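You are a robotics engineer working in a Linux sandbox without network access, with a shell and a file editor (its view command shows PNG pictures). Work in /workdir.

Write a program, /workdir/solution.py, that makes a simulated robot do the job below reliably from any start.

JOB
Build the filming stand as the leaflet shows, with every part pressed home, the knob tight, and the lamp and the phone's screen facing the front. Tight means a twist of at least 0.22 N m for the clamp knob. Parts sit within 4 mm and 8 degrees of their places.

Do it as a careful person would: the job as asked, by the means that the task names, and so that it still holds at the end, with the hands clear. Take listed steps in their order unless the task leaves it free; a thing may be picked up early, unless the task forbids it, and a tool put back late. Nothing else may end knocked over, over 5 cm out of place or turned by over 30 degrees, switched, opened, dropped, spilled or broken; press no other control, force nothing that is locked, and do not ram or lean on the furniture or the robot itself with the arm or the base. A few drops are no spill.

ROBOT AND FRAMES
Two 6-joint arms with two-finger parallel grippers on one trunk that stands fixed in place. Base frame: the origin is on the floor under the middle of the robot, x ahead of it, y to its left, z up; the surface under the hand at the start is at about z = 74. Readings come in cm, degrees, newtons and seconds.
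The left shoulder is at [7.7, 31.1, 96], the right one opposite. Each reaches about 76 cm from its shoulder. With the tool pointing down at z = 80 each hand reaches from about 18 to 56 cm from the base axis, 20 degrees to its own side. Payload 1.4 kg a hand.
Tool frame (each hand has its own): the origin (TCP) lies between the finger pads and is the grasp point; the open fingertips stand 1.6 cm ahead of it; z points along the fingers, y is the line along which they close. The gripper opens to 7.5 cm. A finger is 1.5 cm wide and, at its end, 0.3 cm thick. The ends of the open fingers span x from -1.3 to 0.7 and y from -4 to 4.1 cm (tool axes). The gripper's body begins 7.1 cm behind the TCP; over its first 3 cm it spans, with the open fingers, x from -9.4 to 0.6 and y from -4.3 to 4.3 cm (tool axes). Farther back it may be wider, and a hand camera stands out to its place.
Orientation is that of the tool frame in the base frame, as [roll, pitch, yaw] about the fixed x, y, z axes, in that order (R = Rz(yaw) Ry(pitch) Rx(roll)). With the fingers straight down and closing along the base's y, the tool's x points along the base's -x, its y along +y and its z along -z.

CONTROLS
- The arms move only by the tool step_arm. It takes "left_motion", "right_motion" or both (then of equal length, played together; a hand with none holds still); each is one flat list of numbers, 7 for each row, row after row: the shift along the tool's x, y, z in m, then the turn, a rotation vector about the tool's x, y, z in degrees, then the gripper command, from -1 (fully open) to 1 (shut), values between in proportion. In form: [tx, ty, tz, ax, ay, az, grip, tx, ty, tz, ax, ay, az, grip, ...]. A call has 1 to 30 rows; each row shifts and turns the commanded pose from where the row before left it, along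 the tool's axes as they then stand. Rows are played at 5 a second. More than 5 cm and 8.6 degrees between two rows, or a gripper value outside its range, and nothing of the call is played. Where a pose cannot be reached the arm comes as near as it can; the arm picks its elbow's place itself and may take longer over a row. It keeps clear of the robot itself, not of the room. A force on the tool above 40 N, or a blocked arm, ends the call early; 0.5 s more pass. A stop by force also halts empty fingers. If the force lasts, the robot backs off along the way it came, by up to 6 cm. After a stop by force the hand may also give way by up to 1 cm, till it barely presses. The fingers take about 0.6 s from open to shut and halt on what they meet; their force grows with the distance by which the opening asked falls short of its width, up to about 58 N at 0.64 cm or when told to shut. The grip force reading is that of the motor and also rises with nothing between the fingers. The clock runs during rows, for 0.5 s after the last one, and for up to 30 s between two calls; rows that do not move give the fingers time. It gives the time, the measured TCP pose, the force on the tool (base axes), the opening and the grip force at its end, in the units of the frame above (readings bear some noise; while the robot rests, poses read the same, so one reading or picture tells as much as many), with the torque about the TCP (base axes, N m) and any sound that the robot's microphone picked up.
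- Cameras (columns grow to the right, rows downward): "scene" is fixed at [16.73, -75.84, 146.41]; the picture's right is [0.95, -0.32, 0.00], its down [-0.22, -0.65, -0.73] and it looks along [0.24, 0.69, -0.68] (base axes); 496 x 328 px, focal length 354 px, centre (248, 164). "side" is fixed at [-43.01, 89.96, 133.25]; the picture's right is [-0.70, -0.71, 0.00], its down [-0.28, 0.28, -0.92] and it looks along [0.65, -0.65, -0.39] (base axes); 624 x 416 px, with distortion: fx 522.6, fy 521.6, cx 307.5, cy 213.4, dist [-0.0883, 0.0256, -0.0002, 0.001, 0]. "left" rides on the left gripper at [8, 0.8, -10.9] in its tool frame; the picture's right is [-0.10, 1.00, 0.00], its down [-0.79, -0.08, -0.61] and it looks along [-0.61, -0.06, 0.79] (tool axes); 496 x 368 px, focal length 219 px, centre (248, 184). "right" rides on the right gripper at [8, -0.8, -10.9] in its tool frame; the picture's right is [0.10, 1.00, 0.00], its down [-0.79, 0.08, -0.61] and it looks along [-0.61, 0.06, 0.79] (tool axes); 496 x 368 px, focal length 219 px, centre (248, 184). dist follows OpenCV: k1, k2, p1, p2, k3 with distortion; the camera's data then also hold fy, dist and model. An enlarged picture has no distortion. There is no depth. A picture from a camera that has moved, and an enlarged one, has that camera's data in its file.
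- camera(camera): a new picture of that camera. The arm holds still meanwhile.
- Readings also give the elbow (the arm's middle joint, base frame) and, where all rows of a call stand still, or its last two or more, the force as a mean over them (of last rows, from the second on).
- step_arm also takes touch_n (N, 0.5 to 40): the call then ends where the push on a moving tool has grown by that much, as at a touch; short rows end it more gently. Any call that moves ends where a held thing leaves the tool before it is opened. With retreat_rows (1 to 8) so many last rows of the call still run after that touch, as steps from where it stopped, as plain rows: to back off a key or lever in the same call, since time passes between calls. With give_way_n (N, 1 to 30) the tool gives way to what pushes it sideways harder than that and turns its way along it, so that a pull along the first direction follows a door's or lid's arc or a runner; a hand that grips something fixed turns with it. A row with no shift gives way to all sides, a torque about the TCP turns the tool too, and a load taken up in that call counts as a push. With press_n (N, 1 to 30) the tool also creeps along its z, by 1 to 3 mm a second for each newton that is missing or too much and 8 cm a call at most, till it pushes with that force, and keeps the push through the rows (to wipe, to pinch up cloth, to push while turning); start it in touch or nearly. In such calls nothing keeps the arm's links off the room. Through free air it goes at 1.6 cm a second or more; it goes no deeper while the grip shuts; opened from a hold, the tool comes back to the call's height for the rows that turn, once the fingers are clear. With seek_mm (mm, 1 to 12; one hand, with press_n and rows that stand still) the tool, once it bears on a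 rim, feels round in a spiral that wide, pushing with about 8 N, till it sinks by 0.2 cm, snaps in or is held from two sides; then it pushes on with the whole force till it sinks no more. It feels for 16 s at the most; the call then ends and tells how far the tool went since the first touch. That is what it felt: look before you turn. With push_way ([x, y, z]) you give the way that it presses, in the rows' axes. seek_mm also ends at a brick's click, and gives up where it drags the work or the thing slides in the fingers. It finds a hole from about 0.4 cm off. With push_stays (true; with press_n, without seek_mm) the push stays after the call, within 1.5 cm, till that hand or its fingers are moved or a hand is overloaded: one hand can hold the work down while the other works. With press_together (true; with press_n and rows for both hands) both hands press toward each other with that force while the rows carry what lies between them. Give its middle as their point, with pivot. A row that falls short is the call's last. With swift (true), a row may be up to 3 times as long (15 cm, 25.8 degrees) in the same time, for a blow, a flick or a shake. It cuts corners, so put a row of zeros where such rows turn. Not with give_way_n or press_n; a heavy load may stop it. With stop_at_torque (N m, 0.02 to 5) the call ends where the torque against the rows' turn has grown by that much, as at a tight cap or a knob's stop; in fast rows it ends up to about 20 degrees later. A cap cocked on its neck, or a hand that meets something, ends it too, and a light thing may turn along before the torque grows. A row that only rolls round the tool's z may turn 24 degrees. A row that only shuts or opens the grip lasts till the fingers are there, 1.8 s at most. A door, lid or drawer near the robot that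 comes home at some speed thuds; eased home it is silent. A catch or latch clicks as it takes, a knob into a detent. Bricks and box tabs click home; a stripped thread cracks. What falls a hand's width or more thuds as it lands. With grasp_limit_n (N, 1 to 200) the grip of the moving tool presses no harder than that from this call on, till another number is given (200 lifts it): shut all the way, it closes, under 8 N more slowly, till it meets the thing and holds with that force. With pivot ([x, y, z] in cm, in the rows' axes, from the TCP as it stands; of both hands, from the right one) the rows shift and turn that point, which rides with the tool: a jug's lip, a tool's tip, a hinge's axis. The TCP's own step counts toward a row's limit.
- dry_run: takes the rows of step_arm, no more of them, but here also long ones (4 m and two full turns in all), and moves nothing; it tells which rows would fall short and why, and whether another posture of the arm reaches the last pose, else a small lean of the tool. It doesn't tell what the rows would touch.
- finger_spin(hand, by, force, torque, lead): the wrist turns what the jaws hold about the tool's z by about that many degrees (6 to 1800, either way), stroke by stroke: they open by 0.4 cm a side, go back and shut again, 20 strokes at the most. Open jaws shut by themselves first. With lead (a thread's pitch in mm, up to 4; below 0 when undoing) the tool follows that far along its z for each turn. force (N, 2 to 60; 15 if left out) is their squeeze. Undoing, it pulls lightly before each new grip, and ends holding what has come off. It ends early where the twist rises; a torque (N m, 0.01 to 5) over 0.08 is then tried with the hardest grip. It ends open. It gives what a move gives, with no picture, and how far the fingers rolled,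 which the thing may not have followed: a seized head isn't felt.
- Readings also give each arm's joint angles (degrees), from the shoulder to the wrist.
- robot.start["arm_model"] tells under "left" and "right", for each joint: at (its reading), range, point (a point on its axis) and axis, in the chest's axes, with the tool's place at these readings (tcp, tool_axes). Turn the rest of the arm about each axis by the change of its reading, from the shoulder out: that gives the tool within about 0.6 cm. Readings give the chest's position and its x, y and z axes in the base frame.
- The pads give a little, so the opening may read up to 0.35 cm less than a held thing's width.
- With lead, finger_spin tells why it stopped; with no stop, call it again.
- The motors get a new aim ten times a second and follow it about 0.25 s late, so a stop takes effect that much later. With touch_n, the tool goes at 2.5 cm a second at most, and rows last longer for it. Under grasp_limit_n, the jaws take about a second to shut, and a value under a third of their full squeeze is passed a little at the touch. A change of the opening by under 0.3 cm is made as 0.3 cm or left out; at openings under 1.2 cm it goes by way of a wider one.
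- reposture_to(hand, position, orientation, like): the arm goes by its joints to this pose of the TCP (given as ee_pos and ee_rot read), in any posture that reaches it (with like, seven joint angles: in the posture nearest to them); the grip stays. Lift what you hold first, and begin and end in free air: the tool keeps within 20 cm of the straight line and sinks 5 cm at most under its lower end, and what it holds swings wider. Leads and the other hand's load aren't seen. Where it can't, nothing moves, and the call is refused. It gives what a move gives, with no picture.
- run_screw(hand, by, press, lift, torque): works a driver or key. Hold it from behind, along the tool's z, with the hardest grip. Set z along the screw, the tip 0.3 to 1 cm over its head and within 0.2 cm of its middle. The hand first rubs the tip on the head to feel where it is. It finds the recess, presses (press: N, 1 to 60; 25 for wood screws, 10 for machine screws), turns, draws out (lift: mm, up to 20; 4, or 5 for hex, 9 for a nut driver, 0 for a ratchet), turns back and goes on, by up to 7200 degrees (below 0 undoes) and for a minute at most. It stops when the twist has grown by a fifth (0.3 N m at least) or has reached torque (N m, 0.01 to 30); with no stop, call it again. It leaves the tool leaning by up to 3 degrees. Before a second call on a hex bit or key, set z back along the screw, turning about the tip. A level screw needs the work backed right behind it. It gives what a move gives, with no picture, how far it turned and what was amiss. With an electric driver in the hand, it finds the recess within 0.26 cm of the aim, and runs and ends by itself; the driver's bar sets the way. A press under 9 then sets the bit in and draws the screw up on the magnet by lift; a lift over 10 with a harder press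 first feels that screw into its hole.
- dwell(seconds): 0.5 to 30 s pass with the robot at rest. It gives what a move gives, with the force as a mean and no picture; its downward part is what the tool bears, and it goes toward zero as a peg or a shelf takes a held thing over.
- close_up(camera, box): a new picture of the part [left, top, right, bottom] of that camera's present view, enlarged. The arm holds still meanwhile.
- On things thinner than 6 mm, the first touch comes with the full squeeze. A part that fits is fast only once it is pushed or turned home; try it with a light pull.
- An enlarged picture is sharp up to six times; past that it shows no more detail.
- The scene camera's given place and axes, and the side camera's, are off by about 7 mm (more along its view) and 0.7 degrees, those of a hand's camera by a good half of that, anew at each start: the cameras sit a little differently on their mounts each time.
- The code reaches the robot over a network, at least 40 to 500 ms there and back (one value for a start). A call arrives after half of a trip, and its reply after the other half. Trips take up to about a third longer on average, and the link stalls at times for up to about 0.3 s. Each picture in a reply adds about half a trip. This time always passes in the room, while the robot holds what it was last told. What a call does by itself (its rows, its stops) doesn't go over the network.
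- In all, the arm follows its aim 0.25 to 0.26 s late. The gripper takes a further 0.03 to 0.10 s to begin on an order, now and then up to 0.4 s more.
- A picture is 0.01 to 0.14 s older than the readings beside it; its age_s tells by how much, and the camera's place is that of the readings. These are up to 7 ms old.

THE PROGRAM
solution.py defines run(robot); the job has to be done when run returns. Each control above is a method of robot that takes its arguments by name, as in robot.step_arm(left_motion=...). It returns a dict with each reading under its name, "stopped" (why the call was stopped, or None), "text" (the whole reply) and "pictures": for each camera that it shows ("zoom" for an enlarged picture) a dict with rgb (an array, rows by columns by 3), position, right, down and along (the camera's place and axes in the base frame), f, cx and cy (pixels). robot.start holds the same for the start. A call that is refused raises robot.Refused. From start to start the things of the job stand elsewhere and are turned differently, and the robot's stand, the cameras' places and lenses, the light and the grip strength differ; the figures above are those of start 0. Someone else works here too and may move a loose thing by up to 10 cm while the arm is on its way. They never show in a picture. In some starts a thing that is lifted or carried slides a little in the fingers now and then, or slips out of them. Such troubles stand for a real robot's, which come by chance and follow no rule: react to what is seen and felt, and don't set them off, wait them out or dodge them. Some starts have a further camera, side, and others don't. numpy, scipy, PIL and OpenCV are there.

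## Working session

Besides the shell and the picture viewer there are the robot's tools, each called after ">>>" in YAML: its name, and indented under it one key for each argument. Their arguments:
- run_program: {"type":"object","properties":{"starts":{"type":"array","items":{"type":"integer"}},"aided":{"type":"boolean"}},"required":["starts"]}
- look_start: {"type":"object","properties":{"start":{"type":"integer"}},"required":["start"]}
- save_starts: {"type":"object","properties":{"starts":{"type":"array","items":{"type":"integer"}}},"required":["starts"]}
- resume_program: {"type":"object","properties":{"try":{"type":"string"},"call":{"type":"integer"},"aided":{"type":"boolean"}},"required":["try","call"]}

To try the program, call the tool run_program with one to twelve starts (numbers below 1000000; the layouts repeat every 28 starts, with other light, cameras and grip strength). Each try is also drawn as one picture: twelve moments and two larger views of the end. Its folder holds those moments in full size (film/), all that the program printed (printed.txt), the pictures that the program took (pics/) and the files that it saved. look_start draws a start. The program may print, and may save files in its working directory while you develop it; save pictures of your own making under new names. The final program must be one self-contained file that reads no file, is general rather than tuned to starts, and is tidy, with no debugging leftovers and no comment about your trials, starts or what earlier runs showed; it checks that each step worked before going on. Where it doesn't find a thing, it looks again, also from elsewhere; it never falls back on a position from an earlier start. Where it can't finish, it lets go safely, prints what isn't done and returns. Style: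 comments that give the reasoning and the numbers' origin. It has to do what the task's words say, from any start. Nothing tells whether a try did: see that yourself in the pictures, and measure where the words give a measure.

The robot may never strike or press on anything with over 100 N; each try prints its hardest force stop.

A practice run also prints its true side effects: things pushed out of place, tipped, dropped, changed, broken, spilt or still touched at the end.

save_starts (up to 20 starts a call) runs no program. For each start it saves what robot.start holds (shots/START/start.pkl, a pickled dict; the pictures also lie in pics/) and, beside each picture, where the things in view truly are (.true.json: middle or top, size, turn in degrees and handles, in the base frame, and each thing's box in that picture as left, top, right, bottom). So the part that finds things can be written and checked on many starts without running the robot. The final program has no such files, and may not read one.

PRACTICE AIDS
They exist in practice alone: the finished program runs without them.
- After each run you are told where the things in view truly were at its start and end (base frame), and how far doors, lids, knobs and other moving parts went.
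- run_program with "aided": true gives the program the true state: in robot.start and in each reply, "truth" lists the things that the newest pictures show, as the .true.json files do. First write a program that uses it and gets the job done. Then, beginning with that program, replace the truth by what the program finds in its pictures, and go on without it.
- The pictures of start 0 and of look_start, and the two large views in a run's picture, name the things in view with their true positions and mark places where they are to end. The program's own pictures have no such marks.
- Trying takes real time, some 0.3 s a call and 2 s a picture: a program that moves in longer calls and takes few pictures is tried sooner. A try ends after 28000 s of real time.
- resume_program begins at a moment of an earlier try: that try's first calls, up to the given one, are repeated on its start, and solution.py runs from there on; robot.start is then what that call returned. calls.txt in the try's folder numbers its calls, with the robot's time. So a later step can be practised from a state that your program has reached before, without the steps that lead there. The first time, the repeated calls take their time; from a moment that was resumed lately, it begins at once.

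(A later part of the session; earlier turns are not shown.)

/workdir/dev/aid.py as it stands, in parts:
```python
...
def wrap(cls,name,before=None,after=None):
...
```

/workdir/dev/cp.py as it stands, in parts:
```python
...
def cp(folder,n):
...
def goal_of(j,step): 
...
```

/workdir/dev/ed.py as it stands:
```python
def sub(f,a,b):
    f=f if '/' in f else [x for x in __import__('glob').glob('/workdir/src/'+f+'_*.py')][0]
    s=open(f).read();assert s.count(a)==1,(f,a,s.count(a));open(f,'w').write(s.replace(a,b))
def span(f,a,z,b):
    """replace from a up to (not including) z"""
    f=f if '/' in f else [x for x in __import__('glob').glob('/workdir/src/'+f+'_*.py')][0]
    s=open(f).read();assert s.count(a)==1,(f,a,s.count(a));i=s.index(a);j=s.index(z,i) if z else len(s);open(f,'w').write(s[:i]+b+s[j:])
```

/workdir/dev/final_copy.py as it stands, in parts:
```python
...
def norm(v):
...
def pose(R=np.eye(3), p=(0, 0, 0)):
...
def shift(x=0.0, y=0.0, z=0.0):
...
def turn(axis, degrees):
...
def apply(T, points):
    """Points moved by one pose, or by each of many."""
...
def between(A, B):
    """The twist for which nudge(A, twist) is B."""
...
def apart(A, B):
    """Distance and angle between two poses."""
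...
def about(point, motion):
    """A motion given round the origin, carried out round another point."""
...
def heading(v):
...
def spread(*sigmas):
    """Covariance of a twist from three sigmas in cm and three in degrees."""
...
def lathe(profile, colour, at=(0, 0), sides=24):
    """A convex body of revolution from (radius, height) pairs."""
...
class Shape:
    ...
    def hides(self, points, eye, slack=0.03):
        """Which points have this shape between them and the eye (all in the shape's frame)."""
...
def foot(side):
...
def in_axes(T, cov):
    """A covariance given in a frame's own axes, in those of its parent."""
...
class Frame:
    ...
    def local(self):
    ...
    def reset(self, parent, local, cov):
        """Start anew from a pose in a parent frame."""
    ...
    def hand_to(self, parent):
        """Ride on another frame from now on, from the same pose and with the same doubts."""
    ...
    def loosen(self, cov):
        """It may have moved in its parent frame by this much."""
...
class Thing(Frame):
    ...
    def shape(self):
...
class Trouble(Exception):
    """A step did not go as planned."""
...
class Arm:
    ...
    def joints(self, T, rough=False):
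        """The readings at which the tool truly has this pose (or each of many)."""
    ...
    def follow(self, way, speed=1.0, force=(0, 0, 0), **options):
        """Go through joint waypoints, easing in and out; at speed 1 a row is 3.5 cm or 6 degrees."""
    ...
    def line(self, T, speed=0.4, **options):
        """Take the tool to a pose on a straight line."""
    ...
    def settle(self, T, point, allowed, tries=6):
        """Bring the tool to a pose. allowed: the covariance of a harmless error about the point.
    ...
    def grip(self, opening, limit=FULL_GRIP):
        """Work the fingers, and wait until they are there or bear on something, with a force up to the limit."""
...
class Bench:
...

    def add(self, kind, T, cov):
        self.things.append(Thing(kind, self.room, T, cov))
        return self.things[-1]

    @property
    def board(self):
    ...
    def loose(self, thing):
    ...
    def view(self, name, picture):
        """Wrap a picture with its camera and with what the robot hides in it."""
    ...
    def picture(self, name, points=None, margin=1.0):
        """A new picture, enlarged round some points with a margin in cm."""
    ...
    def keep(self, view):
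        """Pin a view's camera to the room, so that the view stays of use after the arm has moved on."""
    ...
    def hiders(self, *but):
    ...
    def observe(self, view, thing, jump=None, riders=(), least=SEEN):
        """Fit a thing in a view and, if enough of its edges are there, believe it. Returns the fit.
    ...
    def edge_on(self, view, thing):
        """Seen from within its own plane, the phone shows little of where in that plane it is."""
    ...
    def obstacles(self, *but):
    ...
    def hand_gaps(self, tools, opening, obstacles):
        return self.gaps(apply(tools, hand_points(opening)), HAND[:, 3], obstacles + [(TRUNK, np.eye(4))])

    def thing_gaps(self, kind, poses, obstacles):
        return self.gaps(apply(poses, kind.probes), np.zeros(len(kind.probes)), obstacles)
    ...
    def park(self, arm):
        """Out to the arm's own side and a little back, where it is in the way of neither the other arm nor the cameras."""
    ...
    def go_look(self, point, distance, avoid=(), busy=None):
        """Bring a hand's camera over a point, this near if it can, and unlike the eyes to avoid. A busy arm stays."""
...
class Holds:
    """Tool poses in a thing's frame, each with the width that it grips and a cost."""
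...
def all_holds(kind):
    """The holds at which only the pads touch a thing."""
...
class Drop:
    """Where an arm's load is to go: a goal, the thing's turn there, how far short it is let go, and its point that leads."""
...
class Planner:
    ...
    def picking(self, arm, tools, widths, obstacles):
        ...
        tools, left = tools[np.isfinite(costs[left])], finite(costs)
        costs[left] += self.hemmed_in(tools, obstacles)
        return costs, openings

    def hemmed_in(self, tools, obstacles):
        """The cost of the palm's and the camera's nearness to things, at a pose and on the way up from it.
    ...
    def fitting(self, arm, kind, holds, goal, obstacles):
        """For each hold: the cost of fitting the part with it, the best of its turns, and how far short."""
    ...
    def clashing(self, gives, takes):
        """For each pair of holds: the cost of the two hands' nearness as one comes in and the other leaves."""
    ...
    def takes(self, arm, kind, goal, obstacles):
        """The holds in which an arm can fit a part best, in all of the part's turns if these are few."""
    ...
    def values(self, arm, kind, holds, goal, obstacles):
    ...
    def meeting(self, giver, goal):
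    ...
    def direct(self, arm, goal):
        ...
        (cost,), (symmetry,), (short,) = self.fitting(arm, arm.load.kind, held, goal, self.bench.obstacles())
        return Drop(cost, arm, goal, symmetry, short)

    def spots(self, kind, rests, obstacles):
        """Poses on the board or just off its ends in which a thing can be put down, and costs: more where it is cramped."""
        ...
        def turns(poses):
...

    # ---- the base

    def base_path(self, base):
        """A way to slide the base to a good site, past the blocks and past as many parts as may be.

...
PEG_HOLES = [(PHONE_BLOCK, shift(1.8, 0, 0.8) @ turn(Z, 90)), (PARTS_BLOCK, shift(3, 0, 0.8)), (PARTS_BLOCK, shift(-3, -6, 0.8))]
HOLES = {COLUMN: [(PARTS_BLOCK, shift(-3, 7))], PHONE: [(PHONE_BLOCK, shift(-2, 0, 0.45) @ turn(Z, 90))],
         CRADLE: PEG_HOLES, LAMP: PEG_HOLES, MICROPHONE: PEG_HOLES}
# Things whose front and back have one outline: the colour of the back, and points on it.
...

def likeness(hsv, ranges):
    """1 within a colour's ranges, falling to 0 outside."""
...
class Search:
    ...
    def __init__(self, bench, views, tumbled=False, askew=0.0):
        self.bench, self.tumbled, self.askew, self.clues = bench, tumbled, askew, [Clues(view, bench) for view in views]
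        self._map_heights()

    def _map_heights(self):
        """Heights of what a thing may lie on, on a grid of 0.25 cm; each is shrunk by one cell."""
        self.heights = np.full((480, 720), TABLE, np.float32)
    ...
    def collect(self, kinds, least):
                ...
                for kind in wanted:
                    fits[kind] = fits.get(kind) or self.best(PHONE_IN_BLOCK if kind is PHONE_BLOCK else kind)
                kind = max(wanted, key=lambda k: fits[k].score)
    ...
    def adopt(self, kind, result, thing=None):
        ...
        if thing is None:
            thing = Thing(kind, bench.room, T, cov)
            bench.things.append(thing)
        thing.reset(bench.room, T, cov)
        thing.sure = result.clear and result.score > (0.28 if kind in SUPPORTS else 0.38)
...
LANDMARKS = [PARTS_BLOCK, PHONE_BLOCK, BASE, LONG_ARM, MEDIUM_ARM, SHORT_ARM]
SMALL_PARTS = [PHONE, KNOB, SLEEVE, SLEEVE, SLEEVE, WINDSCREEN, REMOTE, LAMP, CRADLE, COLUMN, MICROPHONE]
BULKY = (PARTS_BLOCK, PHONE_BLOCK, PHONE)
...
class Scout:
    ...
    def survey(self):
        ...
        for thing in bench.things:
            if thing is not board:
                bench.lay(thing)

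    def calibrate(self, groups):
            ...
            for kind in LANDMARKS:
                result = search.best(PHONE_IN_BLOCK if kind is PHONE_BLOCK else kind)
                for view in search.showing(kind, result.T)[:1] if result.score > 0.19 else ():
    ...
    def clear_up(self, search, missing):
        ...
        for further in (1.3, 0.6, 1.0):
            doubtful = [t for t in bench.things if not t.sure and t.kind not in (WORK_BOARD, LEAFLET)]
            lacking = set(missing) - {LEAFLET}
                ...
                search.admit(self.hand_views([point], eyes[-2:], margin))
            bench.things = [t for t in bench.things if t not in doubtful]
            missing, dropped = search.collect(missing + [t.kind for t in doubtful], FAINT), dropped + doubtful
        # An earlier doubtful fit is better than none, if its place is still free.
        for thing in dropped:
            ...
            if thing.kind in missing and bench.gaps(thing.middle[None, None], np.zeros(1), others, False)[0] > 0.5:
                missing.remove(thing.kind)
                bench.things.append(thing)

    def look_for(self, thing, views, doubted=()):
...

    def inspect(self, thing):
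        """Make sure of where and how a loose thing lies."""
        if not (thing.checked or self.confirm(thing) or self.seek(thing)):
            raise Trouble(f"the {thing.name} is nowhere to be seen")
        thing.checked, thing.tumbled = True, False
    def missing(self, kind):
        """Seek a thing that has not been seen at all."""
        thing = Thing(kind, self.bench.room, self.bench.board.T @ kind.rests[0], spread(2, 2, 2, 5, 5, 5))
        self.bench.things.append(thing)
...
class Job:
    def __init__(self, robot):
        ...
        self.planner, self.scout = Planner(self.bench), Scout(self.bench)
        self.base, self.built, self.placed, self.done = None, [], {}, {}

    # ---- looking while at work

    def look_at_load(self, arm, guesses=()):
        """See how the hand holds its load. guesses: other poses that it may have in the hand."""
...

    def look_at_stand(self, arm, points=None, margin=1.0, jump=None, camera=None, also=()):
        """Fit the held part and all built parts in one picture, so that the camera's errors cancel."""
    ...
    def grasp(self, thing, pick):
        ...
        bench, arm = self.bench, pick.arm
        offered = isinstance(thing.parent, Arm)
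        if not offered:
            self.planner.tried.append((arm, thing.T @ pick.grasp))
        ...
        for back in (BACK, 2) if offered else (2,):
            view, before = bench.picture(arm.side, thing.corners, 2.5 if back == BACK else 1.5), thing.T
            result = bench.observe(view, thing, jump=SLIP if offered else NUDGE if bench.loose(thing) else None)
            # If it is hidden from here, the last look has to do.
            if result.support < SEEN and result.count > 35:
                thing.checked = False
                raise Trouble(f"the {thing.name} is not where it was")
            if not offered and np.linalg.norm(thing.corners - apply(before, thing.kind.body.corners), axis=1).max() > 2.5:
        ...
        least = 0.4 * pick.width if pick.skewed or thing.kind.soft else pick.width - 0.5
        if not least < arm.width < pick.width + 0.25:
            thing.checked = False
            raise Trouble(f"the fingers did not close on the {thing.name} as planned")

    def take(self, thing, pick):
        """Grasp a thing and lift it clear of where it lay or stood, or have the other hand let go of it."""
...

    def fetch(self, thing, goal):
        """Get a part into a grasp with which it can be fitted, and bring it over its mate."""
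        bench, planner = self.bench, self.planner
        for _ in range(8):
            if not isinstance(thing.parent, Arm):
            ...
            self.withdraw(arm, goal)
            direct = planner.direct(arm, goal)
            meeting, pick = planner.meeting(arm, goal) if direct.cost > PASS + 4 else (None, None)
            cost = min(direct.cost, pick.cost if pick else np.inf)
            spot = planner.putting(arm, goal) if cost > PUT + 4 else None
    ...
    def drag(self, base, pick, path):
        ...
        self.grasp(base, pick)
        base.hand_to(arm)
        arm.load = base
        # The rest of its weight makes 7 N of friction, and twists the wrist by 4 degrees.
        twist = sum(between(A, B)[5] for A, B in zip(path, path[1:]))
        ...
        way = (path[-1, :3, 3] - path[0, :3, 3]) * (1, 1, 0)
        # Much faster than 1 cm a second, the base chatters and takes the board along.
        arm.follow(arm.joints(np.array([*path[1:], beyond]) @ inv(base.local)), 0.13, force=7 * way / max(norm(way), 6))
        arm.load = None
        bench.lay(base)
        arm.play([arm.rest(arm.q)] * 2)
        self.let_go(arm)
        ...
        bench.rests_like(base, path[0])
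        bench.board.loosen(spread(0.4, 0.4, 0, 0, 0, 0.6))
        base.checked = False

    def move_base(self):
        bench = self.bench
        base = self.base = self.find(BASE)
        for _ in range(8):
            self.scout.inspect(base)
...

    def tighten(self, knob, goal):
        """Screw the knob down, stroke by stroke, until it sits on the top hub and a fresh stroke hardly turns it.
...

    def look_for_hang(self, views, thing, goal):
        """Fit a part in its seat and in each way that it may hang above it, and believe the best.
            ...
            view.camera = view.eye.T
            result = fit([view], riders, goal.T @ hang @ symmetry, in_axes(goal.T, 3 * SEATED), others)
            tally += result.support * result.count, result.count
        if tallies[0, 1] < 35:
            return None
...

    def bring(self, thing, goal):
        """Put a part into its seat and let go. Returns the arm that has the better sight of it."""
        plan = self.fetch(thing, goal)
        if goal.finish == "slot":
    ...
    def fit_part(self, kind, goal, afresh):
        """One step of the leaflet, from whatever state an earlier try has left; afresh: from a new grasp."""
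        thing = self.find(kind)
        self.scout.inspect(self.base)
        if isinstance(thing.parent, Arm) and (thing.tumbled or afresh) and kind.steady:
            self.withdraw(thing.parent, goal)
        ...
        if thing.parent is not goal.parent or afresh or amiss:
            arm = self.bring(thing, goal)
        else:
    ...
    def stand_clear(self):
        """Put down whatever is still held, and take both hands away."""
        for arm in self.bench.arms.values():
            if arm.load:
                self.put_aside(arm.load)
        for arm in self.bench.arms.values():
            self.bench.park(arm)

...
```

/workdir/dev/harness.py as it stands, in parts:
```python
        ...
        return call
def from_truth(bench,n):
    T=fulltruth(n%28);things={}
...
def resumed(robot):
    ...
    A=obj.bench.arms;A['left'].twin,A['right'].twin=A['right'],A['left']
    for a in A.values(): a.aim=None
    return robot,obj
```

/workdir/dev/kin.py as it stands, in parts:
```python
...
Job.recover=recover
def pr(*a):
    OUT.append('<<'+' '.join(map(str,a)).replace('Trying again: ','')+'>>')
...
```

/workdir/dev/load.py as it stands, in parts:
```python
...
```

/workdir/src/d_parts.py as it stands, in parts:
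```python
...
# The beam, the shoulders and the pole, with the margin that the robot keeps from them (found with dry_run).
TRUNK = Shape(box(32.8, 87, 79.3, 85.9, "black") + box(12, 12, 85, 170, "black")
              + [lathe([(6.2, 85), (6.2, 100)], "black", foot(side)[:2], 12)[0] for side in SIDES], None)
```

View /workdir/v/a.png

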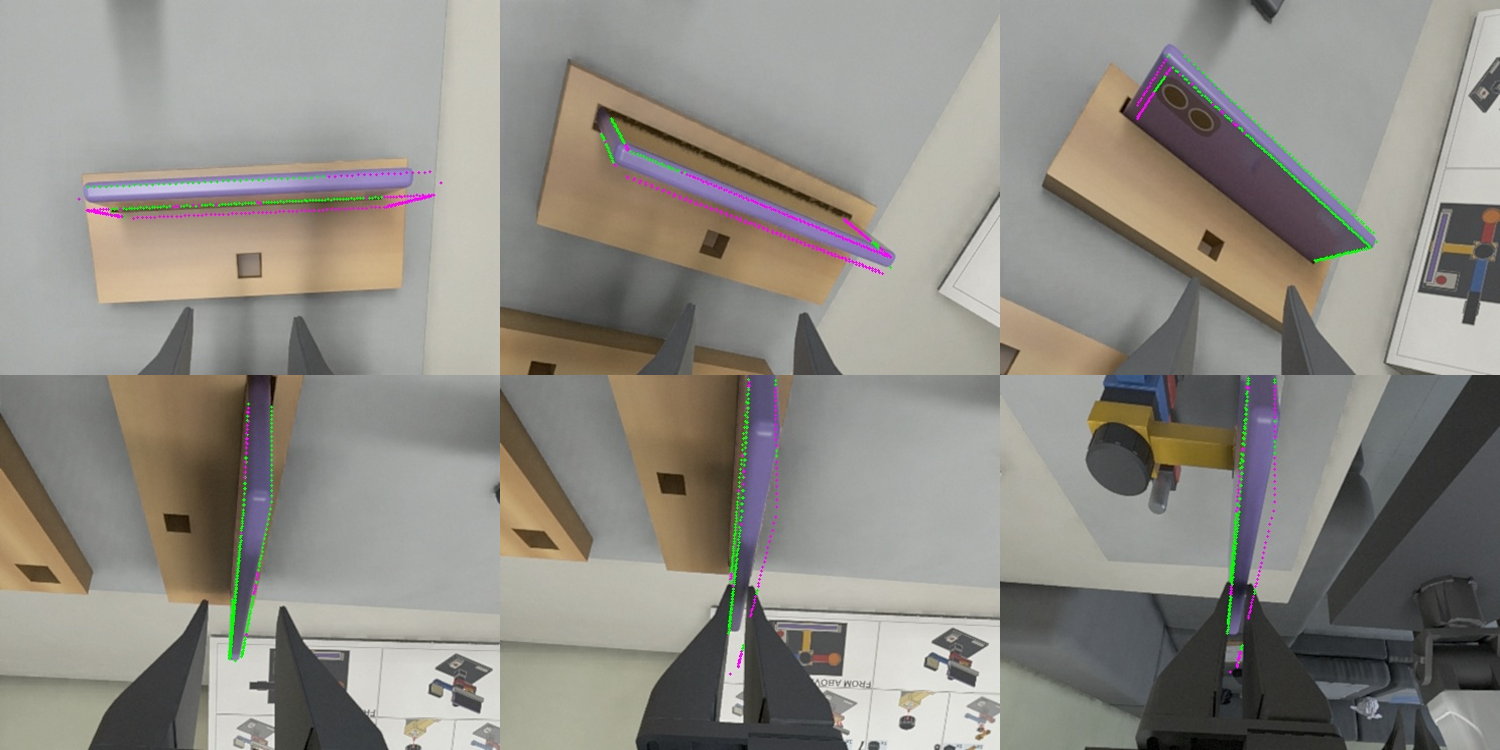

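```bash
cd /workdir; sed -n 176,183p src/d_parts.py; cat > /tmp/e1.py <<'E'
from ed import *
# trunk margin
span('d','TRUNK = Shape(',None,'''def trunk(margin):
    return Shape(box(32.8 + 2 * margin, 87 + 2 * margin, 79.3 - margin, 85.9 + margin, "black") + box(12, 12, 85, 170, "black")
                 + [lathe([(6.2, 85), (6.2, 100)], "black", foot(side)[:2], 12)[0] for side in SIDES], None)


# The robot keeps its hands off its beam by the readings, which may be more than a centimetre out.
TRUNK, KEEP_OFF = trunk(0), trunk(1.3)
''')
sub('g','obstacles + [(TRUNK, np.eye(4))])\n\n    def thing_gaps','obstacles + [(KEEP_OFF, np.eye(4))])\n\n    def thing_gaps')
sub('h','''        costs[left] += self.hemmed_in(tools, obstacles)
''','''        costs[left] += self.hemmed_in(tools, obstacles)
        # From over the robot's own beam, the hand's camera does not see what is taken.
        costs[left] += 6 * TRUNK.hides(tools[:, :3, 3] + 3 * Z, (tools @ arm.mount)[:, :3, 3] + 3 * Z)
''')
# empty hands
sub('k','''    # ---- the base

    def drag''','''    def empty_hands(self, but=None):
        for arm in self.bench.arms.values():
            if arm.load and arm.load.kind is not but:
                self.put_aside(arm.load)

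    # ---- the base

    def drag''')
sub('k','''        base = self.base = self.find(BASE)
''','''        self.empty_hands()
        base = self.base = self.find(BASE)
''')
sub('k','''        for arm in self.bench.arms.values():
            if arm.load:
                self.put_aside(arm.load)
        for arm in self.bench.arms.values():
            self.bench.park(arm)''','''        self.empty_hands()
        for arm in self.bench.arms.values():
            self.bench.park(arm)''')
sub('k','''        base.hand_to(arm)
        arm.load = base
''','''        base.hand_to(arm)
''')
sub('k','''        # Much faster than 1 cm a second, the base chatters and takes the board along.
        arm.follow(arm.joints(np.array([*path[1:], beyond]) @ inv(base.local)), 0.13, force=7 * way / max(norm(way), 6))
        arm.load = None
        bench.lay(base)
''','''        arm.load, base.checked = base, False
        try:
            # Much faster than 1 cm a second, the base chatters and takes the board along.
            arm.follow(arm.joints(np.array([*path[1:], beyond]) @ inv(base.local)), 0.13, force=7 * way / max(norm(way), 6))
        finally:
            arm.load = None
            bench.lay(base)
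''')
sub('k','''        bench.board.loosen(spread(0.4, 0.4, 0, 0, 0, 0.6))
        base.checked = False
''','''        bench.board.loosen(spread(0.4, 0.4, 0, 0, 0, 0.6))
''')
# knob
span('k','    def tighten(','    def look_for_hang','''    def twist(self, arm, knob, stroke, speed):
        """One stroke on the knob, and back. Returns by how many degrees the hand turned, and whether the knob stopped it.

        It stops at 0.42 N m: about twice what is asked for, since the reading is rough, and half what the thread bears.
        """
        T = knob.T @ stroke[0]
        arm.line(T, 0.3)
        arm.settle(T, T[:3, 3], in_axes(T, spread(0.15, 0.12, 0.2, 2, 2, 4)))
        arm.grip(0)
        if not 3.2 < arm.width < 3.9:
            raise Trouble("the fingers did not close on the knob")
        arm.follow(arm.joints(knob.T @ stroke[1:]), speed, force=-Z, stop_at_torque=0.42)
        resists = "torque" in str(arm.reply["stopped"])
        arm.grip(5.0)
        reached = np.argmin([apart(arm.T, knob.T @ G)[1] for G in stroke])
        arm.follow(arm.joints(shift(z=0.3) @ knob.T @ stroke[reached::-1]), 1.3)
        return reached * apart(stroke[0], stroke[1])[1], resists

    def tighten(self, knob, goal):
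        """Screw the knob down, stroke by stroke, until it sits on the top hub and fresh strokes hardly turn it.

        The thread takes six turns. A hand that is off its axis may be stopped sooner, so a stop is put to the
        test by a short, slow stroke, and by three if it comes early.
        """
        bench, stops = self.bench, 0
        arm, stroke = self.planner.stroke(knob)
        bench.park(arm.twin)
        arm.opening = 5.0
        bench.go(arm, knob.T @ stroke[0] @ shift(z=-BACK))
        knob.loosen(spread(0, 0, 0.3, 0, 0, 0))
        self.look_at_stand(arm, knob.corners, 3, also=[knob])
        for _ in range(12 + 600 // len(stroke)):
            angle, resists = self.twist(arm, knob, stroke[:8], 0.35) if stops else self.twist(arm, knob, stroke, 0.7)
            self.knob_turns, stops = self.knob_turns + angle / 360, (stops + 1) * resists
            knob.loosen(spread(0.02, 0.02, 0.1, 0.1, 0.1, 0.1))
            self.look_at_stand(arm, knob.corners, 2, also=[knob])
            if stops >= (2 if self.knob_turns > 5.5 else 4) and angle < 28 and knob.local[2, 3] < goal.local[2, 3] + 0.25:
                return self.let_go(arm)
        raise Trouble("the knob does not get tight")

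''')
sub('k','''self.base, self.built, self.placed, self.done = None, [], {}, {}
''','''self.base, self.built, self.placed, self.done, self.knob_turns = None, [], {}, {}, 0.0
''')
sub('k','''        thing = self.find(kind)
        self.scout.inspect(self.base)
''','''        self.empty_hands(kind)
        thing = self.find(kind)
        self.scout.inspect(self.base)
        # A knob that has been turned may be on its thread, and must not be pulled.
        afresh = afresh and not (kind is KNOB and self.knob_turns > 0)
''')
sub('k','''            result = fit([view], riders, goal.T @ hang @ symmetry, in_axes(goal.T, 3 * SEATED), others)
            tally += result.support * result.count, result.count
''','''            T = goal.T @ hang @ symmetry
            result = fit([view], riders, T, in_axes(goal.T, 3 * SEATED), others)
            # A fit that has crept up or down bears out another height than the one that it began at.
            tally += (result.support - 0.1 * abs(result.T[2, 3] - T[2, 3])) * result.count, result.count
''')
# phone by its block
sub('i','''HOLES = {COLUMN: [(PARTS_BLOCK, shift(-3, 7))], PHONE: [(PHONE_BLOCK, shift(-2, 0, 0.45) @ turn(Z, 90))],
''','''PHONE_SLOT, SLOT_PLAY = shift(-2, 0, 0.45) @ turn(Z, 90), spread(0.04, 0.1, 0.02, 0.1, 1, 0.3)
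HOLES = {COLUMN: [(PARTS_BLOCK, shift(-3, 7))], PHONE: [(PHONE_BLOCK, PHONE_SLOT)],
''')
sub('i','''        self._map_heights()
        tolerance, guesses = 0.15 + 0.03 * kind.shape.reach, []
''','''        self._map_heights()
        kind = PHONE_IN_BLOCK if kind is PHONE_BLOCK else kind
        tolerance, guesses = 0.15 + 0.03 * kind.shape.reach, []
''')
sub('i','fits.get(kind) or self.best(PHONE_IN_BLOCK if kind is PHONE_BLOCK else kind)','fits.get(kind) or self.best(kind)')
sub('j','search.best(PHONE_IN_BLOCK if kind is PHONE_BLOCK else kind)','search.best(kind)')
sub('i','''            thing = Thing(kind, bench.room, T, cov)
            bench.things.append(thing)
''','''            thing = bench.add(kind, T, cov)
            if kind is PHONE_BLOCK:
                bench.things.append(Thing(PHONE, thing, PHONE_SLOT, SLOT_PLAY))
''')
sub('j','SMALL_PARTS = [PHONE, KNOB,','SMALL_PARTS = [KNOB,')
sub('j','''            if thing is not board:
                bench.lay(thing)''','''            if thing is not board and bench.loose(thing):
                bench.lay(thing)''')
sub('j','''doubtful = [t for t in bench.things if not t.sure and t.kind not in (WORK_BOARD, LEAFLET)]''',
 '''doubtful = [t for t in bench.things if not t.sure and t.kind not in (WORK_BOARD, LEAFLET, PHONE)]''')
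sub('j','''            bench.things = [t for t in bench.things if t not in doubtful]
            missing, dropped = search.collect(missing + [t.kind for t in doubtful], FAINT), dropped + doubtful
''','''            dropped += [t for t in bench.things if t in doubtful or t.parent in doubtful]
            bench.things = [t for t in bench.things if t not in dropped]
            missing = search.collect(missing + [t.kind for t in doubtful], FAINT)
''')
sub('j','''                missing.remove(thing.kind)
                bench.things.append(thing)
''','''                missing.remove(thing.kind)
                bench.things += [t for t in dropped if t is thing or t.parent is thing]
''')
sub('j','''    def inspect(self, thing):
        """Make sure of where and how a loose thing lies."""
        if not (thing.checked or self.confirm(thing) or self.seek(thing)):
''','''    def face_phone(self, phone):
        """The phone mirrors what is round it, so its block tells best where it is. What is left is which way it faces."""
        bench, block, views, facing = self.bench, phone.parent, [], 0.0
        self.inspect(block)
        while len(views) < 4 and abs(facing) < 0.15:
            arm = bench.go_look(phone.middle, 26, [phone.middle + Z] + [view.camera[:3, 3] for view in views])
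            views.append(bench.keep(bench.picture(arm.side, np.vstack([phone.corners, block.corners]), 3)))
            bench.observe(views[-1], block)
            facing = Search(bench, views).facing(PHONE, phone.T)
        phone.reset(block, phone.local @ turn(Z, 180 * (facing < 0)), SLOT_PLAY)

    def inspect(self, thing):
        """Make sure of where and how a loose thing lies."""
        if not thing.checked and thing.parent in self.bench.all(PHONE_BLOCK):
            self.face_phone(thing)
        elif not (thing.checked or self.confirm(thing) or self.seek(thing)):
''')
sub('k','''            view, before = bench.picture(arm.side, thing.corners, 2.5 if back == BACK else 1.5), thing.T
            result = bench.observe(view, thing, jump=SLIP if offered else NUDGE if bench.loose(thing) else None)
            # If it is hidden from here, the last look has to do.
            if result.support < SEEN and result.count > 35:
                thing.checked = False
''','''            view, before = bench.picture(arm.side, guide.corners, 2.5 if back == BACK else 1.5), thing.T
            result = bench.observe(view, guide, jump=SLIP if offered else NUDGE if bench.loose(guide) else None)
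            # If it is hidden from here, the last look has to do.
            if result.support < SEEN and result.count > 35:
                thing.checked = guide.checked = False
''')
sub('k','''        offered = isinstance(thing.parent, Arm)
''','''        offered, guide = isinstance(thing.parent, Arm), thing.parent if thing.parent in bench.all(PHONE_BLOCK) else thing
''')
E
./py /tmp/e1.py; grep -n "^class Fit" -A12 src/b_vision.py; grep -n "^def fit" -A12 src/b_vision.py; head -3 runs/057_start208/calls.txt | cut -c1-300
```

```text
def ball_gaps(ours, theirs):
    """The gap between each ball of one arm and each of another."""
    return np.linalg.norm(ours[..., :, None, :] - theirs[..., None, :, :], axis=-1) - BALL_RADII[:, None] - BALL_RADII


# The beam, the shoulders and the pole, with the margin that the robot keeps from them (found with dry_run).
TRUNK = Shape(box(32.8, 87, 79.3, 85.9, "black") + box(12, 12, 85, 170, "black")
              + [lathe([(6.2, 85), (6.2, 100)], "black", foot(side)[:2], 12)[0] for side in SIDES], None)
126:class Fit:
127-    """A fitted pose, with its covariance, the pictures' share of the information, and its support."""
128-
129-    def __init__(self, T, cov, information, support, count):
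130-        self.T, self.cov, self.information, self.support, self.count = T, cov, information, support, count
131-        self.score, self.clear, self.witness = 0.0, False, None  # set by a search
132-
133-
134-RANDOM = np.random.default_rng(1)
135-
136-
137-def explore(J, offset, strength, mean, cov, blur):
138-    """The twist under the prior that puts most points on edges, by sampling ever closer round the best."""
158:def fit(views, items, T0, cov, others=(), start=None, rounds=3, wide=True):
159-    """Fit the pose of a rigid group of (shape, pose in the group) to views; prior T0 with covariance cov.
160-
161-    wide: search the whole prior first; otherwise only descend from the start.
162-    """
163-    T = T0 if start is None else start
164-    precision = np.linalg.inv(cov)
165-    root = np.linalg.cholesky(cov)
166-    extent = max(norm(apply(P, s.middle)) + s.reach for s, P in items)
167-    doubt = math.sqrt(np.trace(cov[:3, :3])) + 0.6 * extent * math.sqrt(np.trace(cov[3:, 3:]))
168-    result = Fit(T, cov, np.zeros((6, 6)), 0.0, 0)
169-    for stage in range(rounds):
170-        searching = wide and stage == 0
1 0.2 s close_up
2 1.2 s reposture_to
3 7.5 s step_arm
```

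```bash
cd /workdir; cat > /tmp/e2.py <<'E'
from ed import *
sub('d','''# The beam, the shoulders and the pole, with the margin that the robot keeps from them (found with dry_run).
def trunk(margin):
''','''def trunk(margin):
    """The beam, the shoulders and the pole, as near as dry_run lets a hand come, with a further margin round the beam."""
''')
sub('i','''            thing = bench.add(kind, T, cov)
            if kind is PHONE_BLOCK:
                bench.things.append(Thing(PHONE, thing, PHONE_SLOT, SLOT_PLAY))
''','''            thing = introduce(bench, kind, T, cov)
''')
sub('i','''def likeness(hsv, ranges):''','''def introduce(bench, kind, T, cov):
    """A newly known thing. The phone comes with its block, in whose slot it stands."""
    thing = Thing(kind, bench.room, T, cov)
    bench.things += [thing, Thing(PHONE, thing, PHONE_SLOT, SLOT_PLAY)] if kind is PHONE_BLOCK else [thing]
    return thing


def likeness(hsv, ranges):''')
span('j','''        thing = Thing(kind, self.bench.room, self.bench.board.T @ kind.rests[0]''',None,'''        bench, known, sought = self.bench, list(self.bench.things), PHONE_BLOCK if kind is PHONE else kind
        thing = introduce(bench, sought, bench.board.T @ sought.rests[0], spread(2, 2, 2, 5, 5, 5))
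        try:
            thing.checked = self.seek(thing)
        finally:
            bench.things = bench.things if thing.checked else known
        if not thing.checked:
            raise Trouble(f"no {kind.name} is to be seen")
        return bench.all(kind)[-1]
''')
sub('g','''    def add(self, kind, T, cov):
        self.things.append(Thing(kind, self.room, T, cov))
        return self.things[-1]

''','')
sub('k','''        if not least < arm.width < pick.width + 0.25:
            thing.checked = False
''','''        if not least < arm.width < pick.width + 0.25:
            thing.checked = False
            if guide is not thing:
                self.lose(thing)
''')
span('k','    def look_at_load(','    def look_at_stand','''    def rethink_hold(self, view, arm, guesses=None):
        """Believe the load's pose in the hand that a view bears out best: of some guesses, or of all to which it may have swung."""
        thing, search, cov = arm.load, Search(self.bench, [view], True), spread(0.25, 0.1, 0.25, 4, 4, 4)
        if guesses is None:
            poses = arm.T @ np.array([shift(x, 0, z) @ about(PAD * Z, turn(Y, angle)) @ thing.local
                                      for x, z, angle in RANDOM.normal(size=(4000, 3)) * (0.9, 0.9, 25)])
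            guesses = inv(arm.T) @ search.unlike(thing.kind, poses, search.judge(thing.kind, poses, 0.2), 4)
        results = [fit([view], [(thing.shape, np.eye(4))], arm.T @ local, in_axes(arm.T, cov)) for local in (thing.local, *guesses)]
        scores = np.array([result.support for result in results])
        if thing.kind is PHONE:
            # Its long edges fit in many places, so colour counts too, and it takes much to give up the present pose.
            scores *= search.judge(PHONE, np.array([result.T for result in results]), 0.1) * np.r_[1.4, np.ones(len(guesses))]
        if scores.argmax() and results[scores.argmax()].support > SEEN:
            thing.reset(arm, inv(arm.T) @ results[scores.argmax()].T, cov / 4)

    def look_at_load(self, arm, guesses=()):
        """See how the hand holds its load. guesses: other poses that it may have in the hand."""
        bench, thing = self.bench, arm.load
        for margin, guesses in ((1 + len(guesses) / 3, guesses), (4, None)):
            view = bench.picture(arm.side, thing.corners, margin)
            if guesses is None or len(guesses):
                self.rethink_hold(view, arm, guesses)
            if bench.observe(view, thing, jump=SLIP).support > SEEN:
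                thing.tumbled = False
                return
        thing.tumbled = True
        raise Trouble(f"the {thing.name} does not sit in the hand as it should")

''')
E
./py /tmp/e2.py; grep -n "\.add(" dev/kin.py dev/harness.py dev/load.py dev/x9.py src/*.py | grep -v belief
```

```text
dev/kin.py:61:    for name,T in pickle.load(open('/workdir/dev/layouts.pkl','rb'))[n]: b.add(NAMES[name],T,I)
dev/harness.py:26:        th=bench.add(k,C[0],spread(.1,.1,.05,.5,.5,1));th.cands=C;th.truthname=t['name']
dev/x9.py:10:    for name,T in L[n]: b.add(NAMES[name],T,spread(.2,.2,.05,.5,.5,1))
```

```bash
cd /workdir; cat > /tmp/e3.py <<'E'
from ed import *
sub('k','''        results = [fit([view], [(thing.shape, np.eye(4))], arm.T @ local, in_axes(arm.T, cov)) for local in (thing.local, *guesses)]
''','''        results = [fit([view], [(thing.shape, np.eye(4))], arm.T @ local, in_axes(arm.T, cov), self.bench.hiders(thing))
                   for local in (thing.local, *guesses)]
''')
sub('k','''        if arm.load:
            self.bench.observe(view, arm.load, jump=SLIP''','''        if arm.load:
            if arm.load.kind is PHONE and view.name in SIDES and not self.bench.edge_on(view, arm.load):
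                self.rethink_hold(view, arm)
            self.bench.observe(view, arm.load, jump=SLIP''')
sub('k','''    def fetch(self, thing, goal):
        """Get a part into a grasp with which it can be fitted, and bring it over its mate."""
        bench, planner = self.bench, self.planner
''','''    def fetch(self, thing, goal, afresh):
        """Get a part into a grasp with which it can be fitted, if need be a new one, and bring it over its mate."""
        bench, planner, stale = self.bench, self.planner, afresh and isinstance(thing.parent, Arm)
''')
sub('k','''            direct = planner.direct(arm, goal)
''','''            direct = planner.direct(arm, goal)
            direct.cost, stale = direct.cost + 12 * stale, False
''')
sub('k','''    def bring(self, thing, goal):''','''    def bring(self, thing, goal, afresh):''')
sub('k','''plan = self.fetch(thing, goal)''','''plan = self.fetch(thing, goal, afresh)''')
sub('k','''arm = self.bring(thing, goal)''','''arm = self.bring(thing, goal, afresh)''')
sub('h','''        return Drop(cost, arm, goal, symmetry, short)

    def spots''','''        # Held by less than a centimetre of its edge, the phone swings at a touch.
        shallow = arm.load.kind is PHONE and apply(held.poses[0], PAD * Z)[2] > PHONE.shape.high[2] - 1
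        return Drop(cost + 12 * shallow, arm, goal, symmetry, short)

    def spots''')
E
./py /tmp/e3.py
python3 - <<'E'
import re
p='/workdir/dev/harness.py';s=open(p).read()
s=s.replace("def from_truth(bench,n):","Bench.add=lambda b,k,T,cov:(b.things.append(Thing(k,b.room,T,cov)),b.things[-1])[1]\ndef from_truth(bench,n):")
s=s.replace("    for a in A.values(): a.aim=None\n","""    for a in A.values(): a.aim=None
    obj.__dict__.setdefault('knob_turns',0.)
    import i_search
    for t in obj.bench.all(PHONE):
        if obj.bench.loose(t) and not t.tumbled and obj.bench.all(PHONE_BLOCK): t.reset(obj.bench.all(PHONE_BLOCK)[0],i_search.PHONE_SLOT,i_search.SLOT_PLAY)
""")
open(p,'w').write(s)
p='/workdir/dev/aid.py';s=open(p).read()
s=s.replace("    def pr(*a):","""    wrap(Job,'twist',None,lambda j,r,arm,k,*a:log(' ',now(j),'twist',round(r[0]),r[1],'turns %.2f'%j.knob_turns,'z %.2f'%(k.local[2,3]-14)))
    wrap(Job,'rethink_hold',lambda j,v,arm,*a:setattr(j,'_l',arm.load.local),lambda j,r,v,arm,*a:log('  rethink',arm.load.name,v.name,between(j._l,arm.load.local)*DEG,'pad',apply(inv(arm.load.local),PAD*Z)))
    wrap(Scout,'face_phone',None,lambda s,r,p:log('  faced',p.middle,round(heading(p.T[:,0]))))
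    def pr(*a):""")
open(p,'w').write(s)
E
sed -n 1,75p dev/kin.py | cut -c1-220; echo "057_start208 881" > resume.txt
```

```text
# the real Job logic with a perfect, blind robot: finds planner dead ends
from offline import *
import k_job,traceback
from k_job import *
OUT=[];I=np.eye(6)*1e-4
class R: support=1;count=100;score=.5;clear=True
class V:
    def __init__(s,b,n): s.camera=b.eyes[n].T;s.name=n
def play(a,aims,**k): return True
def follow(a,way,speed=1,force=0,**k):
    way=np.array(way)
    if leeway(way).min()<-1.5: OUT.append(f'!reach{leeway(way).min():.0f}:{traceback.extract_stack()[-3].name}')
    a.q=way[-1];return True
def settle(a,T,*x,**k): a.q=a.joints(T);return 0
def grip(a,o,limit=0):
    a.opening=float(np.clip(o,0,WIDEST))
    if o>0: a.width=a.opening
    elif not a.load: a.width=a.want
Arm.play,Arm.follow,Arm.settle,Arm.grip=play,follow,settle,grip
Bench.picture=lambda b,n,*a,**k:V(b,n);Bench.observe=lambda *a,**k:R;Bench.keep=lambda b,v:v
Scout.look_for=lambda *a:R
Scout.survey=lambda s:None
def grasp(j,t,p,f=Job.grasp):
    p.arm.want=p.width-.2;OUT.append(p.arm.side[0].upper()+'*'*p.skewed+(f'{p.ease:.0f}' if p.ease>7 else ''));f(j,t,p)
Job.grasp=grasp
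def look(j,arm,guesses=()):
    t=arm.load
    if len(guesses) or not getattr(t,'slipped',None) is arm:
        t.slipped=arm;t.reset(arm,shift(*RANDOM.normal(size=3)*(.1,0,.1))@about(PAD*Z,turn(Y,RANDOM.normal()*2))@t.local,I)
Job.look_at_load=look
def tap(j,plan,aside):
    j.hover(plan,.3,.05);plan.arm.line(plan.tool_at(plan.goal.depth-.75));return np.zeros((2,2))
Job.tap=tap
def push(j,arm): j.robot.open_catches=0
Job.push=push
def tighten(j,knob,goal):
    arm,stroke=j.planner.stroke(knob);j.bench.park(arm.twin);j.bench.go(arm,knob.T@stroke[0]@shift(z=-BACK));OUT.append(f'stroke{len(stroke)}')
Job.tighten=tighten
Job.look_for_hang=lambda j,v,t,g:.9
def sd(j,p,f=Job.set_down): OUT.append('put');f(j,p)
Job.set_down=sd
def fp(j,k,g,a,f=Job.fit_part): OUT.append('|'+k.name[:4]);return f(j,k,g,a)
Job.fit_part=fp
Search.__init__=lambda *a,**k:None;Search.facing=lambda *a:1
def call(l,c,**k): raise Trouble('recover')
def recover(j,goal=None):
    for arm in j.bench.arms.values():
        if not arm.load and j.bench.clearance(arm,arm.q[None])[0]<2: j.let_go(arm)
Job.recover=recover
def pr(*a):
    OUT.append('<<'+' '.join(map(str,a)).replace('Trying again: ','')+'>>')
    if sys.exc_info()[0] and sys.exc_info()[0] is not Trouble: OUT.append(traceback.format_exc())
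k_job.print=pr
def route(b,arm,goal,f=Bench.route):
    Q=f(b,arm,goal);c=b.clearance(arm,Q);e=b.clearance(arm,np.array([arm.q,goal]))
    if c.min()<min(.3,e.min()-.3): OUT.append(f'!route{c.min():.1f}')
    return Q
Bench.route=route
def go(n,seed=0):
    t0=time.time();rng=np.random.default_rng(n+1000*seed);j=Job(Fake(n));b=j.bench
    for name,T in pickle.load(open('/workdir/dev/layouts.pkl','rb'))[n]: b.add(NAMES[name],T,I)
    if b.board.T[0,1]<0: b.board.reset(b.room,b.board.T@turn(Z,180),I)
    b.unseen=[(Shape(box(120,20,0,27,"black",(0,38)),None),b.board.T)]
    for t in b.things:
        t.sure=True
        if t is not b.board: b.lay(t)
    for a in b.arms.values():
        b.belief.x[a.offsets]=rng.normal(size=6)*[.45,.5,.45,2.3,1.9,2.5];a.q=a.joints(shift(*foot(a.side))@turn(Z,105*SIDES[a.side])@shift(19,0,4)@turn(Y,180))
    OUT.clear()
    try: j.work()
    except Trouble as e: OUT.append(f'GIVEUP {e}')
    print(n,*OUT,f'{time.time()-t0:.0f}s',flush=True)
if __name__=='__main__':
    for n in sys.argv[1:]: go(int(n))
```

```bash
cd /workdir; sed -i "s/^Search.__init__=/import j_scout;Scout.face_phone=lambda *a:None;Job.rethink_hold=lambda *a:None\nSearch.__init__=/" dev/kin.py; (./py dev/kin.py 7 11 13 4 9 17 21 22 10 23 > /tmp/kin1 2>&1 &)
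```

```text
(no output)
```

>>> resume_program:
  try: "057_start208"
  call: 881

```text
start 208: the program ran to its end; ended at 1986 s after 202 calls; force stops 0; side effects: none; picture: runs/058_start208/film.png
truly, at the start (base frame, cm): stand base middle [52.1, 2.2, 76.3], turned -87.0 degrees; spacer sleeve middle [32.8, 18.2, 75.5], turned -154.0 degrees; short stand arm middle [55.4, 25.4, 75.6], turned 114.0 degrees; spacer sleeve middle [42.2, 43.1, 75.5], turned 119.0 degrees; long stand arm middle [46.9, 31.4, 75.6], turned -87.0 degrees; spacer sleeve middle [25.8, 24.6, 75.5], turned -62.0 degrees; medium stand arm middle [27.2, -2.9, 75.6], turned 23.0 degrees; phone middle [48.4, -12.1, 78.6], turned -177.0 degrees; shutter remote middle [32.4, -35.9, 75.4], turned 6.0 degrees; square column middle [31.4, -23.1, 75.9], turned 8.0 degrees; clamp knob middle [31.4, -13.9, 75.6], turned 3.0 degrees; microphone middle [34.9, -42.1, 75.1], turned 101.0 degrees; foam windscreen middle [27.5, -31.5, 76.1], turned 10.0 degrees; video lamp middle [48.3, -32.1, 78.7], turned -87.0 degrees; phone cradle middle [48.5, -15.9, 77.1], turned 3.0 degrees; work board middle [41.6, 3.6, 74.3], turned -87.0 degrees
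truly, at the end (base frame, cm): stand base middle [38.4, 11.8, 76.3], turned -89.0 degrees; spacer sleeve middle [40.9, 11.9, 79.3], turned -89.0 degrees; short stand arm middle [40.9, 15.3, 81.2], turned -89.0 degrees; spacer sleeve middle [40.9, 11.9, 86.9], turned 90.0 degrees; long stand arm middle [40.9, 6.4, 85.0], turned -90.0 degrees; spacer sleeve middle [40.9, 11.8, 83.1], turned 1.0 degrees; medium stand arm middle [37.2, 11.9, 88.8], turned -91.0 degrees; phone middle [32.9, 12.0, 93.8], turned -90.0 degrees; shutter remote middle [35.1, 4.9, 76.7], turned 91.0 degrees; square column middle [40.9, 11.9, 83.6], turned 91.0 degrees; clamp knob middle [40.9, 11.9, 90.8], turned -15.0 degrees; microphone middle [40.8, 19.3, 83.9], turned -90.0 degrees; foam windscreen middle [40.8, 19.3, 86.1], turned -40.0 degrees; video lamp middle [41.0, 0.4, 88.0], turned -90.0 degrees; phone cradle middle [32.9, 12.0, 90.1], turned 90.0 degrees
Trying again: the phone does not lie in its slot.
Trying again: the phone does not lie in its slot.
The stand is built and checked.
```

```bash
cd /workdir; cat /tmp/kin1 | cut -c1-400; ./l3 058_; grep "rethink\|direct\|GRASP\|tap\|sink\|SAYS" runs/058_start208/log.txt | sed 's/  */ /g; s/\[ /[/g; s/ \]/]/g; s/\([[ -]\)0\./\1./g' | cut -c1-160 | head -50
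```

```text
Traceback (most recent call last):
  File "/workdir/dev/kin.py", line 75, in <module>
    for n in sys.argv[1:]: go(int(n))
                           ~~^^^^^^^^
  File "/workdir/dev/kin.py", line 62, in go
    for name,T in pickle.load(open('/workdir/dev/layouts.pkl','rb'))[n]: b.add(NAMES[name],T,I)
                                                                         ^^^^^
AttributeError: 'Bench' object has no attribute 'add'
058_start208: |phone@881 t1 <<917 the phone does not lie in its slot.>> |phone@921 t1 <<949 the phone does not lie in its slot.>> |afresh@951 t1 |windsc@985 R PUT R L t1 |over@1065 WRONG []  <<1081 The stand is built and checked.>> t=1976
 direct 15.4
 rethink phone left [. . . . . .] pad [.77 .03 7.16]
 tap[909] aim [. .] hover [.09 .18] land [.34 .45] h -.47 rot [.9 -.7 .]
 [915 t=1656 cpu=7] sink off [-.23 .4 .7 1.26 -.16 .33] h .70
 rethink phone left [. . . . . .] pad [.97 .08 7.56]
[917 t=1658 cpu=8] SAYS Trying again: the phone does not lie in its slot.
 direct 17.1
 rethink phone left [1.67 -.1 -1.49 1.4 1.13 -.02] pad [-.42 -.12 7.8]
 tap[945] aim [-. -.] hover [.08 .15] land [.1 -.25] h -1.19 rot [-.6 .1 -.3]
 [947 t=1714 cpu=12] sink off [-.02 .25 .07 -1.15 .3 -.47] h .07
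 rethink phone left [. . . . . .] pad [-.46 -.23 7.88]
[949 t=1720 cpu=13] SAYS Trying again: the phone does not lie in its slot.
 direct 18.0
 rethink phone left [. . . . . .] pad [-.34 .05 6.99]
 tap[976] aim [-.01 -.] hover [.01 -.04] land [.15 -.33] h -1.04 rot [-.5 .3 -.3]
 [979 t=1770 cpu=18] sink off [.21 .18 .21 .06 -.01 -.36] h .21
 rethink phone left [.09 .01 .07 1.38 1.17 -.99] pad [-.85 .17 7.51]
[988 t=1792 cpu=22] GRASP windscreen right cost 5.8 slant 6 at [26.8 -31.3 76.2] grip [-.6 -.35 1.24]
 direct inf
[1005 t=1822 cpu=28] GRASP windscreen right cost 5.9 slant 15 at [30.8 -31.1 76.2] grip [-.59 -.34 1.12]
 direct inf
[1017 t=1840 cpu=29] GRASP windscreen left cost 7.8 slant 78 at [27.7 -5.6 99.7] grip [.25 -.25 3.11]
 direct 1.7
 tap[1054] aim [-.01 .] hover [.03 -.03] land [-.14 .1] h -.87 rot [-. .5 -.]
 [1055 t=1914 cpu=34] sink off [-.07 .14 .13 .05 .29 .04] h .13
[1081 t=1976 cpu=39] SAYS The stand is built and checked.
```

```bash
cd /workdir; sed -i "s/^OUT=\[\];I=/Bench.add=lambda b,k,T,cov:(b.things.append(Thing(k,b.room,T,cov)),b.things[-1])[1]\nOUT=[];I=/" dev/kin.py; (./py dev/kin.py 7 11 13 4 9 17 21 22 10 23 > /tmp/kin1 2>&1 &)
cat > /tmp/t.py <<'E'
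from cp import *
from k_job import *
j=cp('057_start208',881);b=j.bench;P=j.planner;g=goal_of(j,12);a=b.arms['right'];ph=a.load
ob=b.obstacles()
tk=P.takes(a.twin,PHONE,g,ob)
for G,c in zip(tk.poses,tk.costs): print(apply(G,PAD*Z).round(1),G[:3,2].round(2),G[:3,0].round(1),round(c,1))
gv=Holds([inv(ph.local)],[1.0],[0]);print('give',apply(gv.poses[0],PAD*Z),gv.poses[0][:3,2],gv.poses[0][:3,0])
print(P.clashing(gv,tk))
print(P.meeting(a,g)[1])
H=all_holds(PHONE);c=P.clashing(gv,H)[0];f=P.fitting(a.twin,PHONE,H,g,ob)[0]
print(len(H),np.isfinite(c).sum(),np.isfinite(c+f).sum(),np.sort(c+f+H.costs)[:10])
for i in np.argsort(c+f+H.costs)[:5]: print(apply(H.poses[i],PAD*Z).round(1),H.poses[i][:3,2].round(2))
E
./py /tmp/t.py
```

```text
[0.  0.  5.4] [ 0.17  0.   -0.98] [-1.   0.  -0.2] 0.7
[0.  0.  5.4] [ 0.17  0.   -0.98] [1.  0.  0.2] 1.0
[0.  0.  5.4] [ 0.42  0.   -0.91] [-0.9  0.  -0.4] 1.1
[-2.   0.   5.4] [ 0.17  0.   -0.98] [-1.   0.  -0.2] 1.3
[-2.   0.   5.4] [ 0.17  0.   -0.98] [1.  0.  0.2] 1.3
[2.  0.  5.4] [ 0.17  0.   -0.98] [-1.   0.  -0.2] 1.3
[2.  0.  5.4] [ 0.42  0.   -0.91] [-0.9  0.  -0.4] 1.7
[-2.   0.   5.4] [ 0.42  0.   -0.91] [-0.9  0.  -0.4] 1.8
[0.  0.  5.4] [ 0.64  0.   -0.77] [-0.8  0.  -0.6] 2.3
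[2.  0.  5.4] [ 0.17  0.   -0.98] [1.  0.  0.2] 2.5
give [0.81 0.39 7.04] [-0.73 -0.   -0.69] [ 0.69 -0.02 -0.73]
[[inf inf inf inf inf inf inf inf inf inf]]
None
502 125 7 [4.8  5.08 5.12 5.6  5.78 5.86 6.22  inf  inf  inf]
[-4.   0.   5.4] [ 0.57  0.   -0.82]
[-4.   0.   5.4] [ 0.5   0.   -0.87]
[-4.   0.   5.4] [ 0.64  0.   -0.77]
[-4.   0.   5.4] [ 0.71  0.   -0.71]
[-4.   0.   5.4] [ 0.64  0.   -0.77]
```

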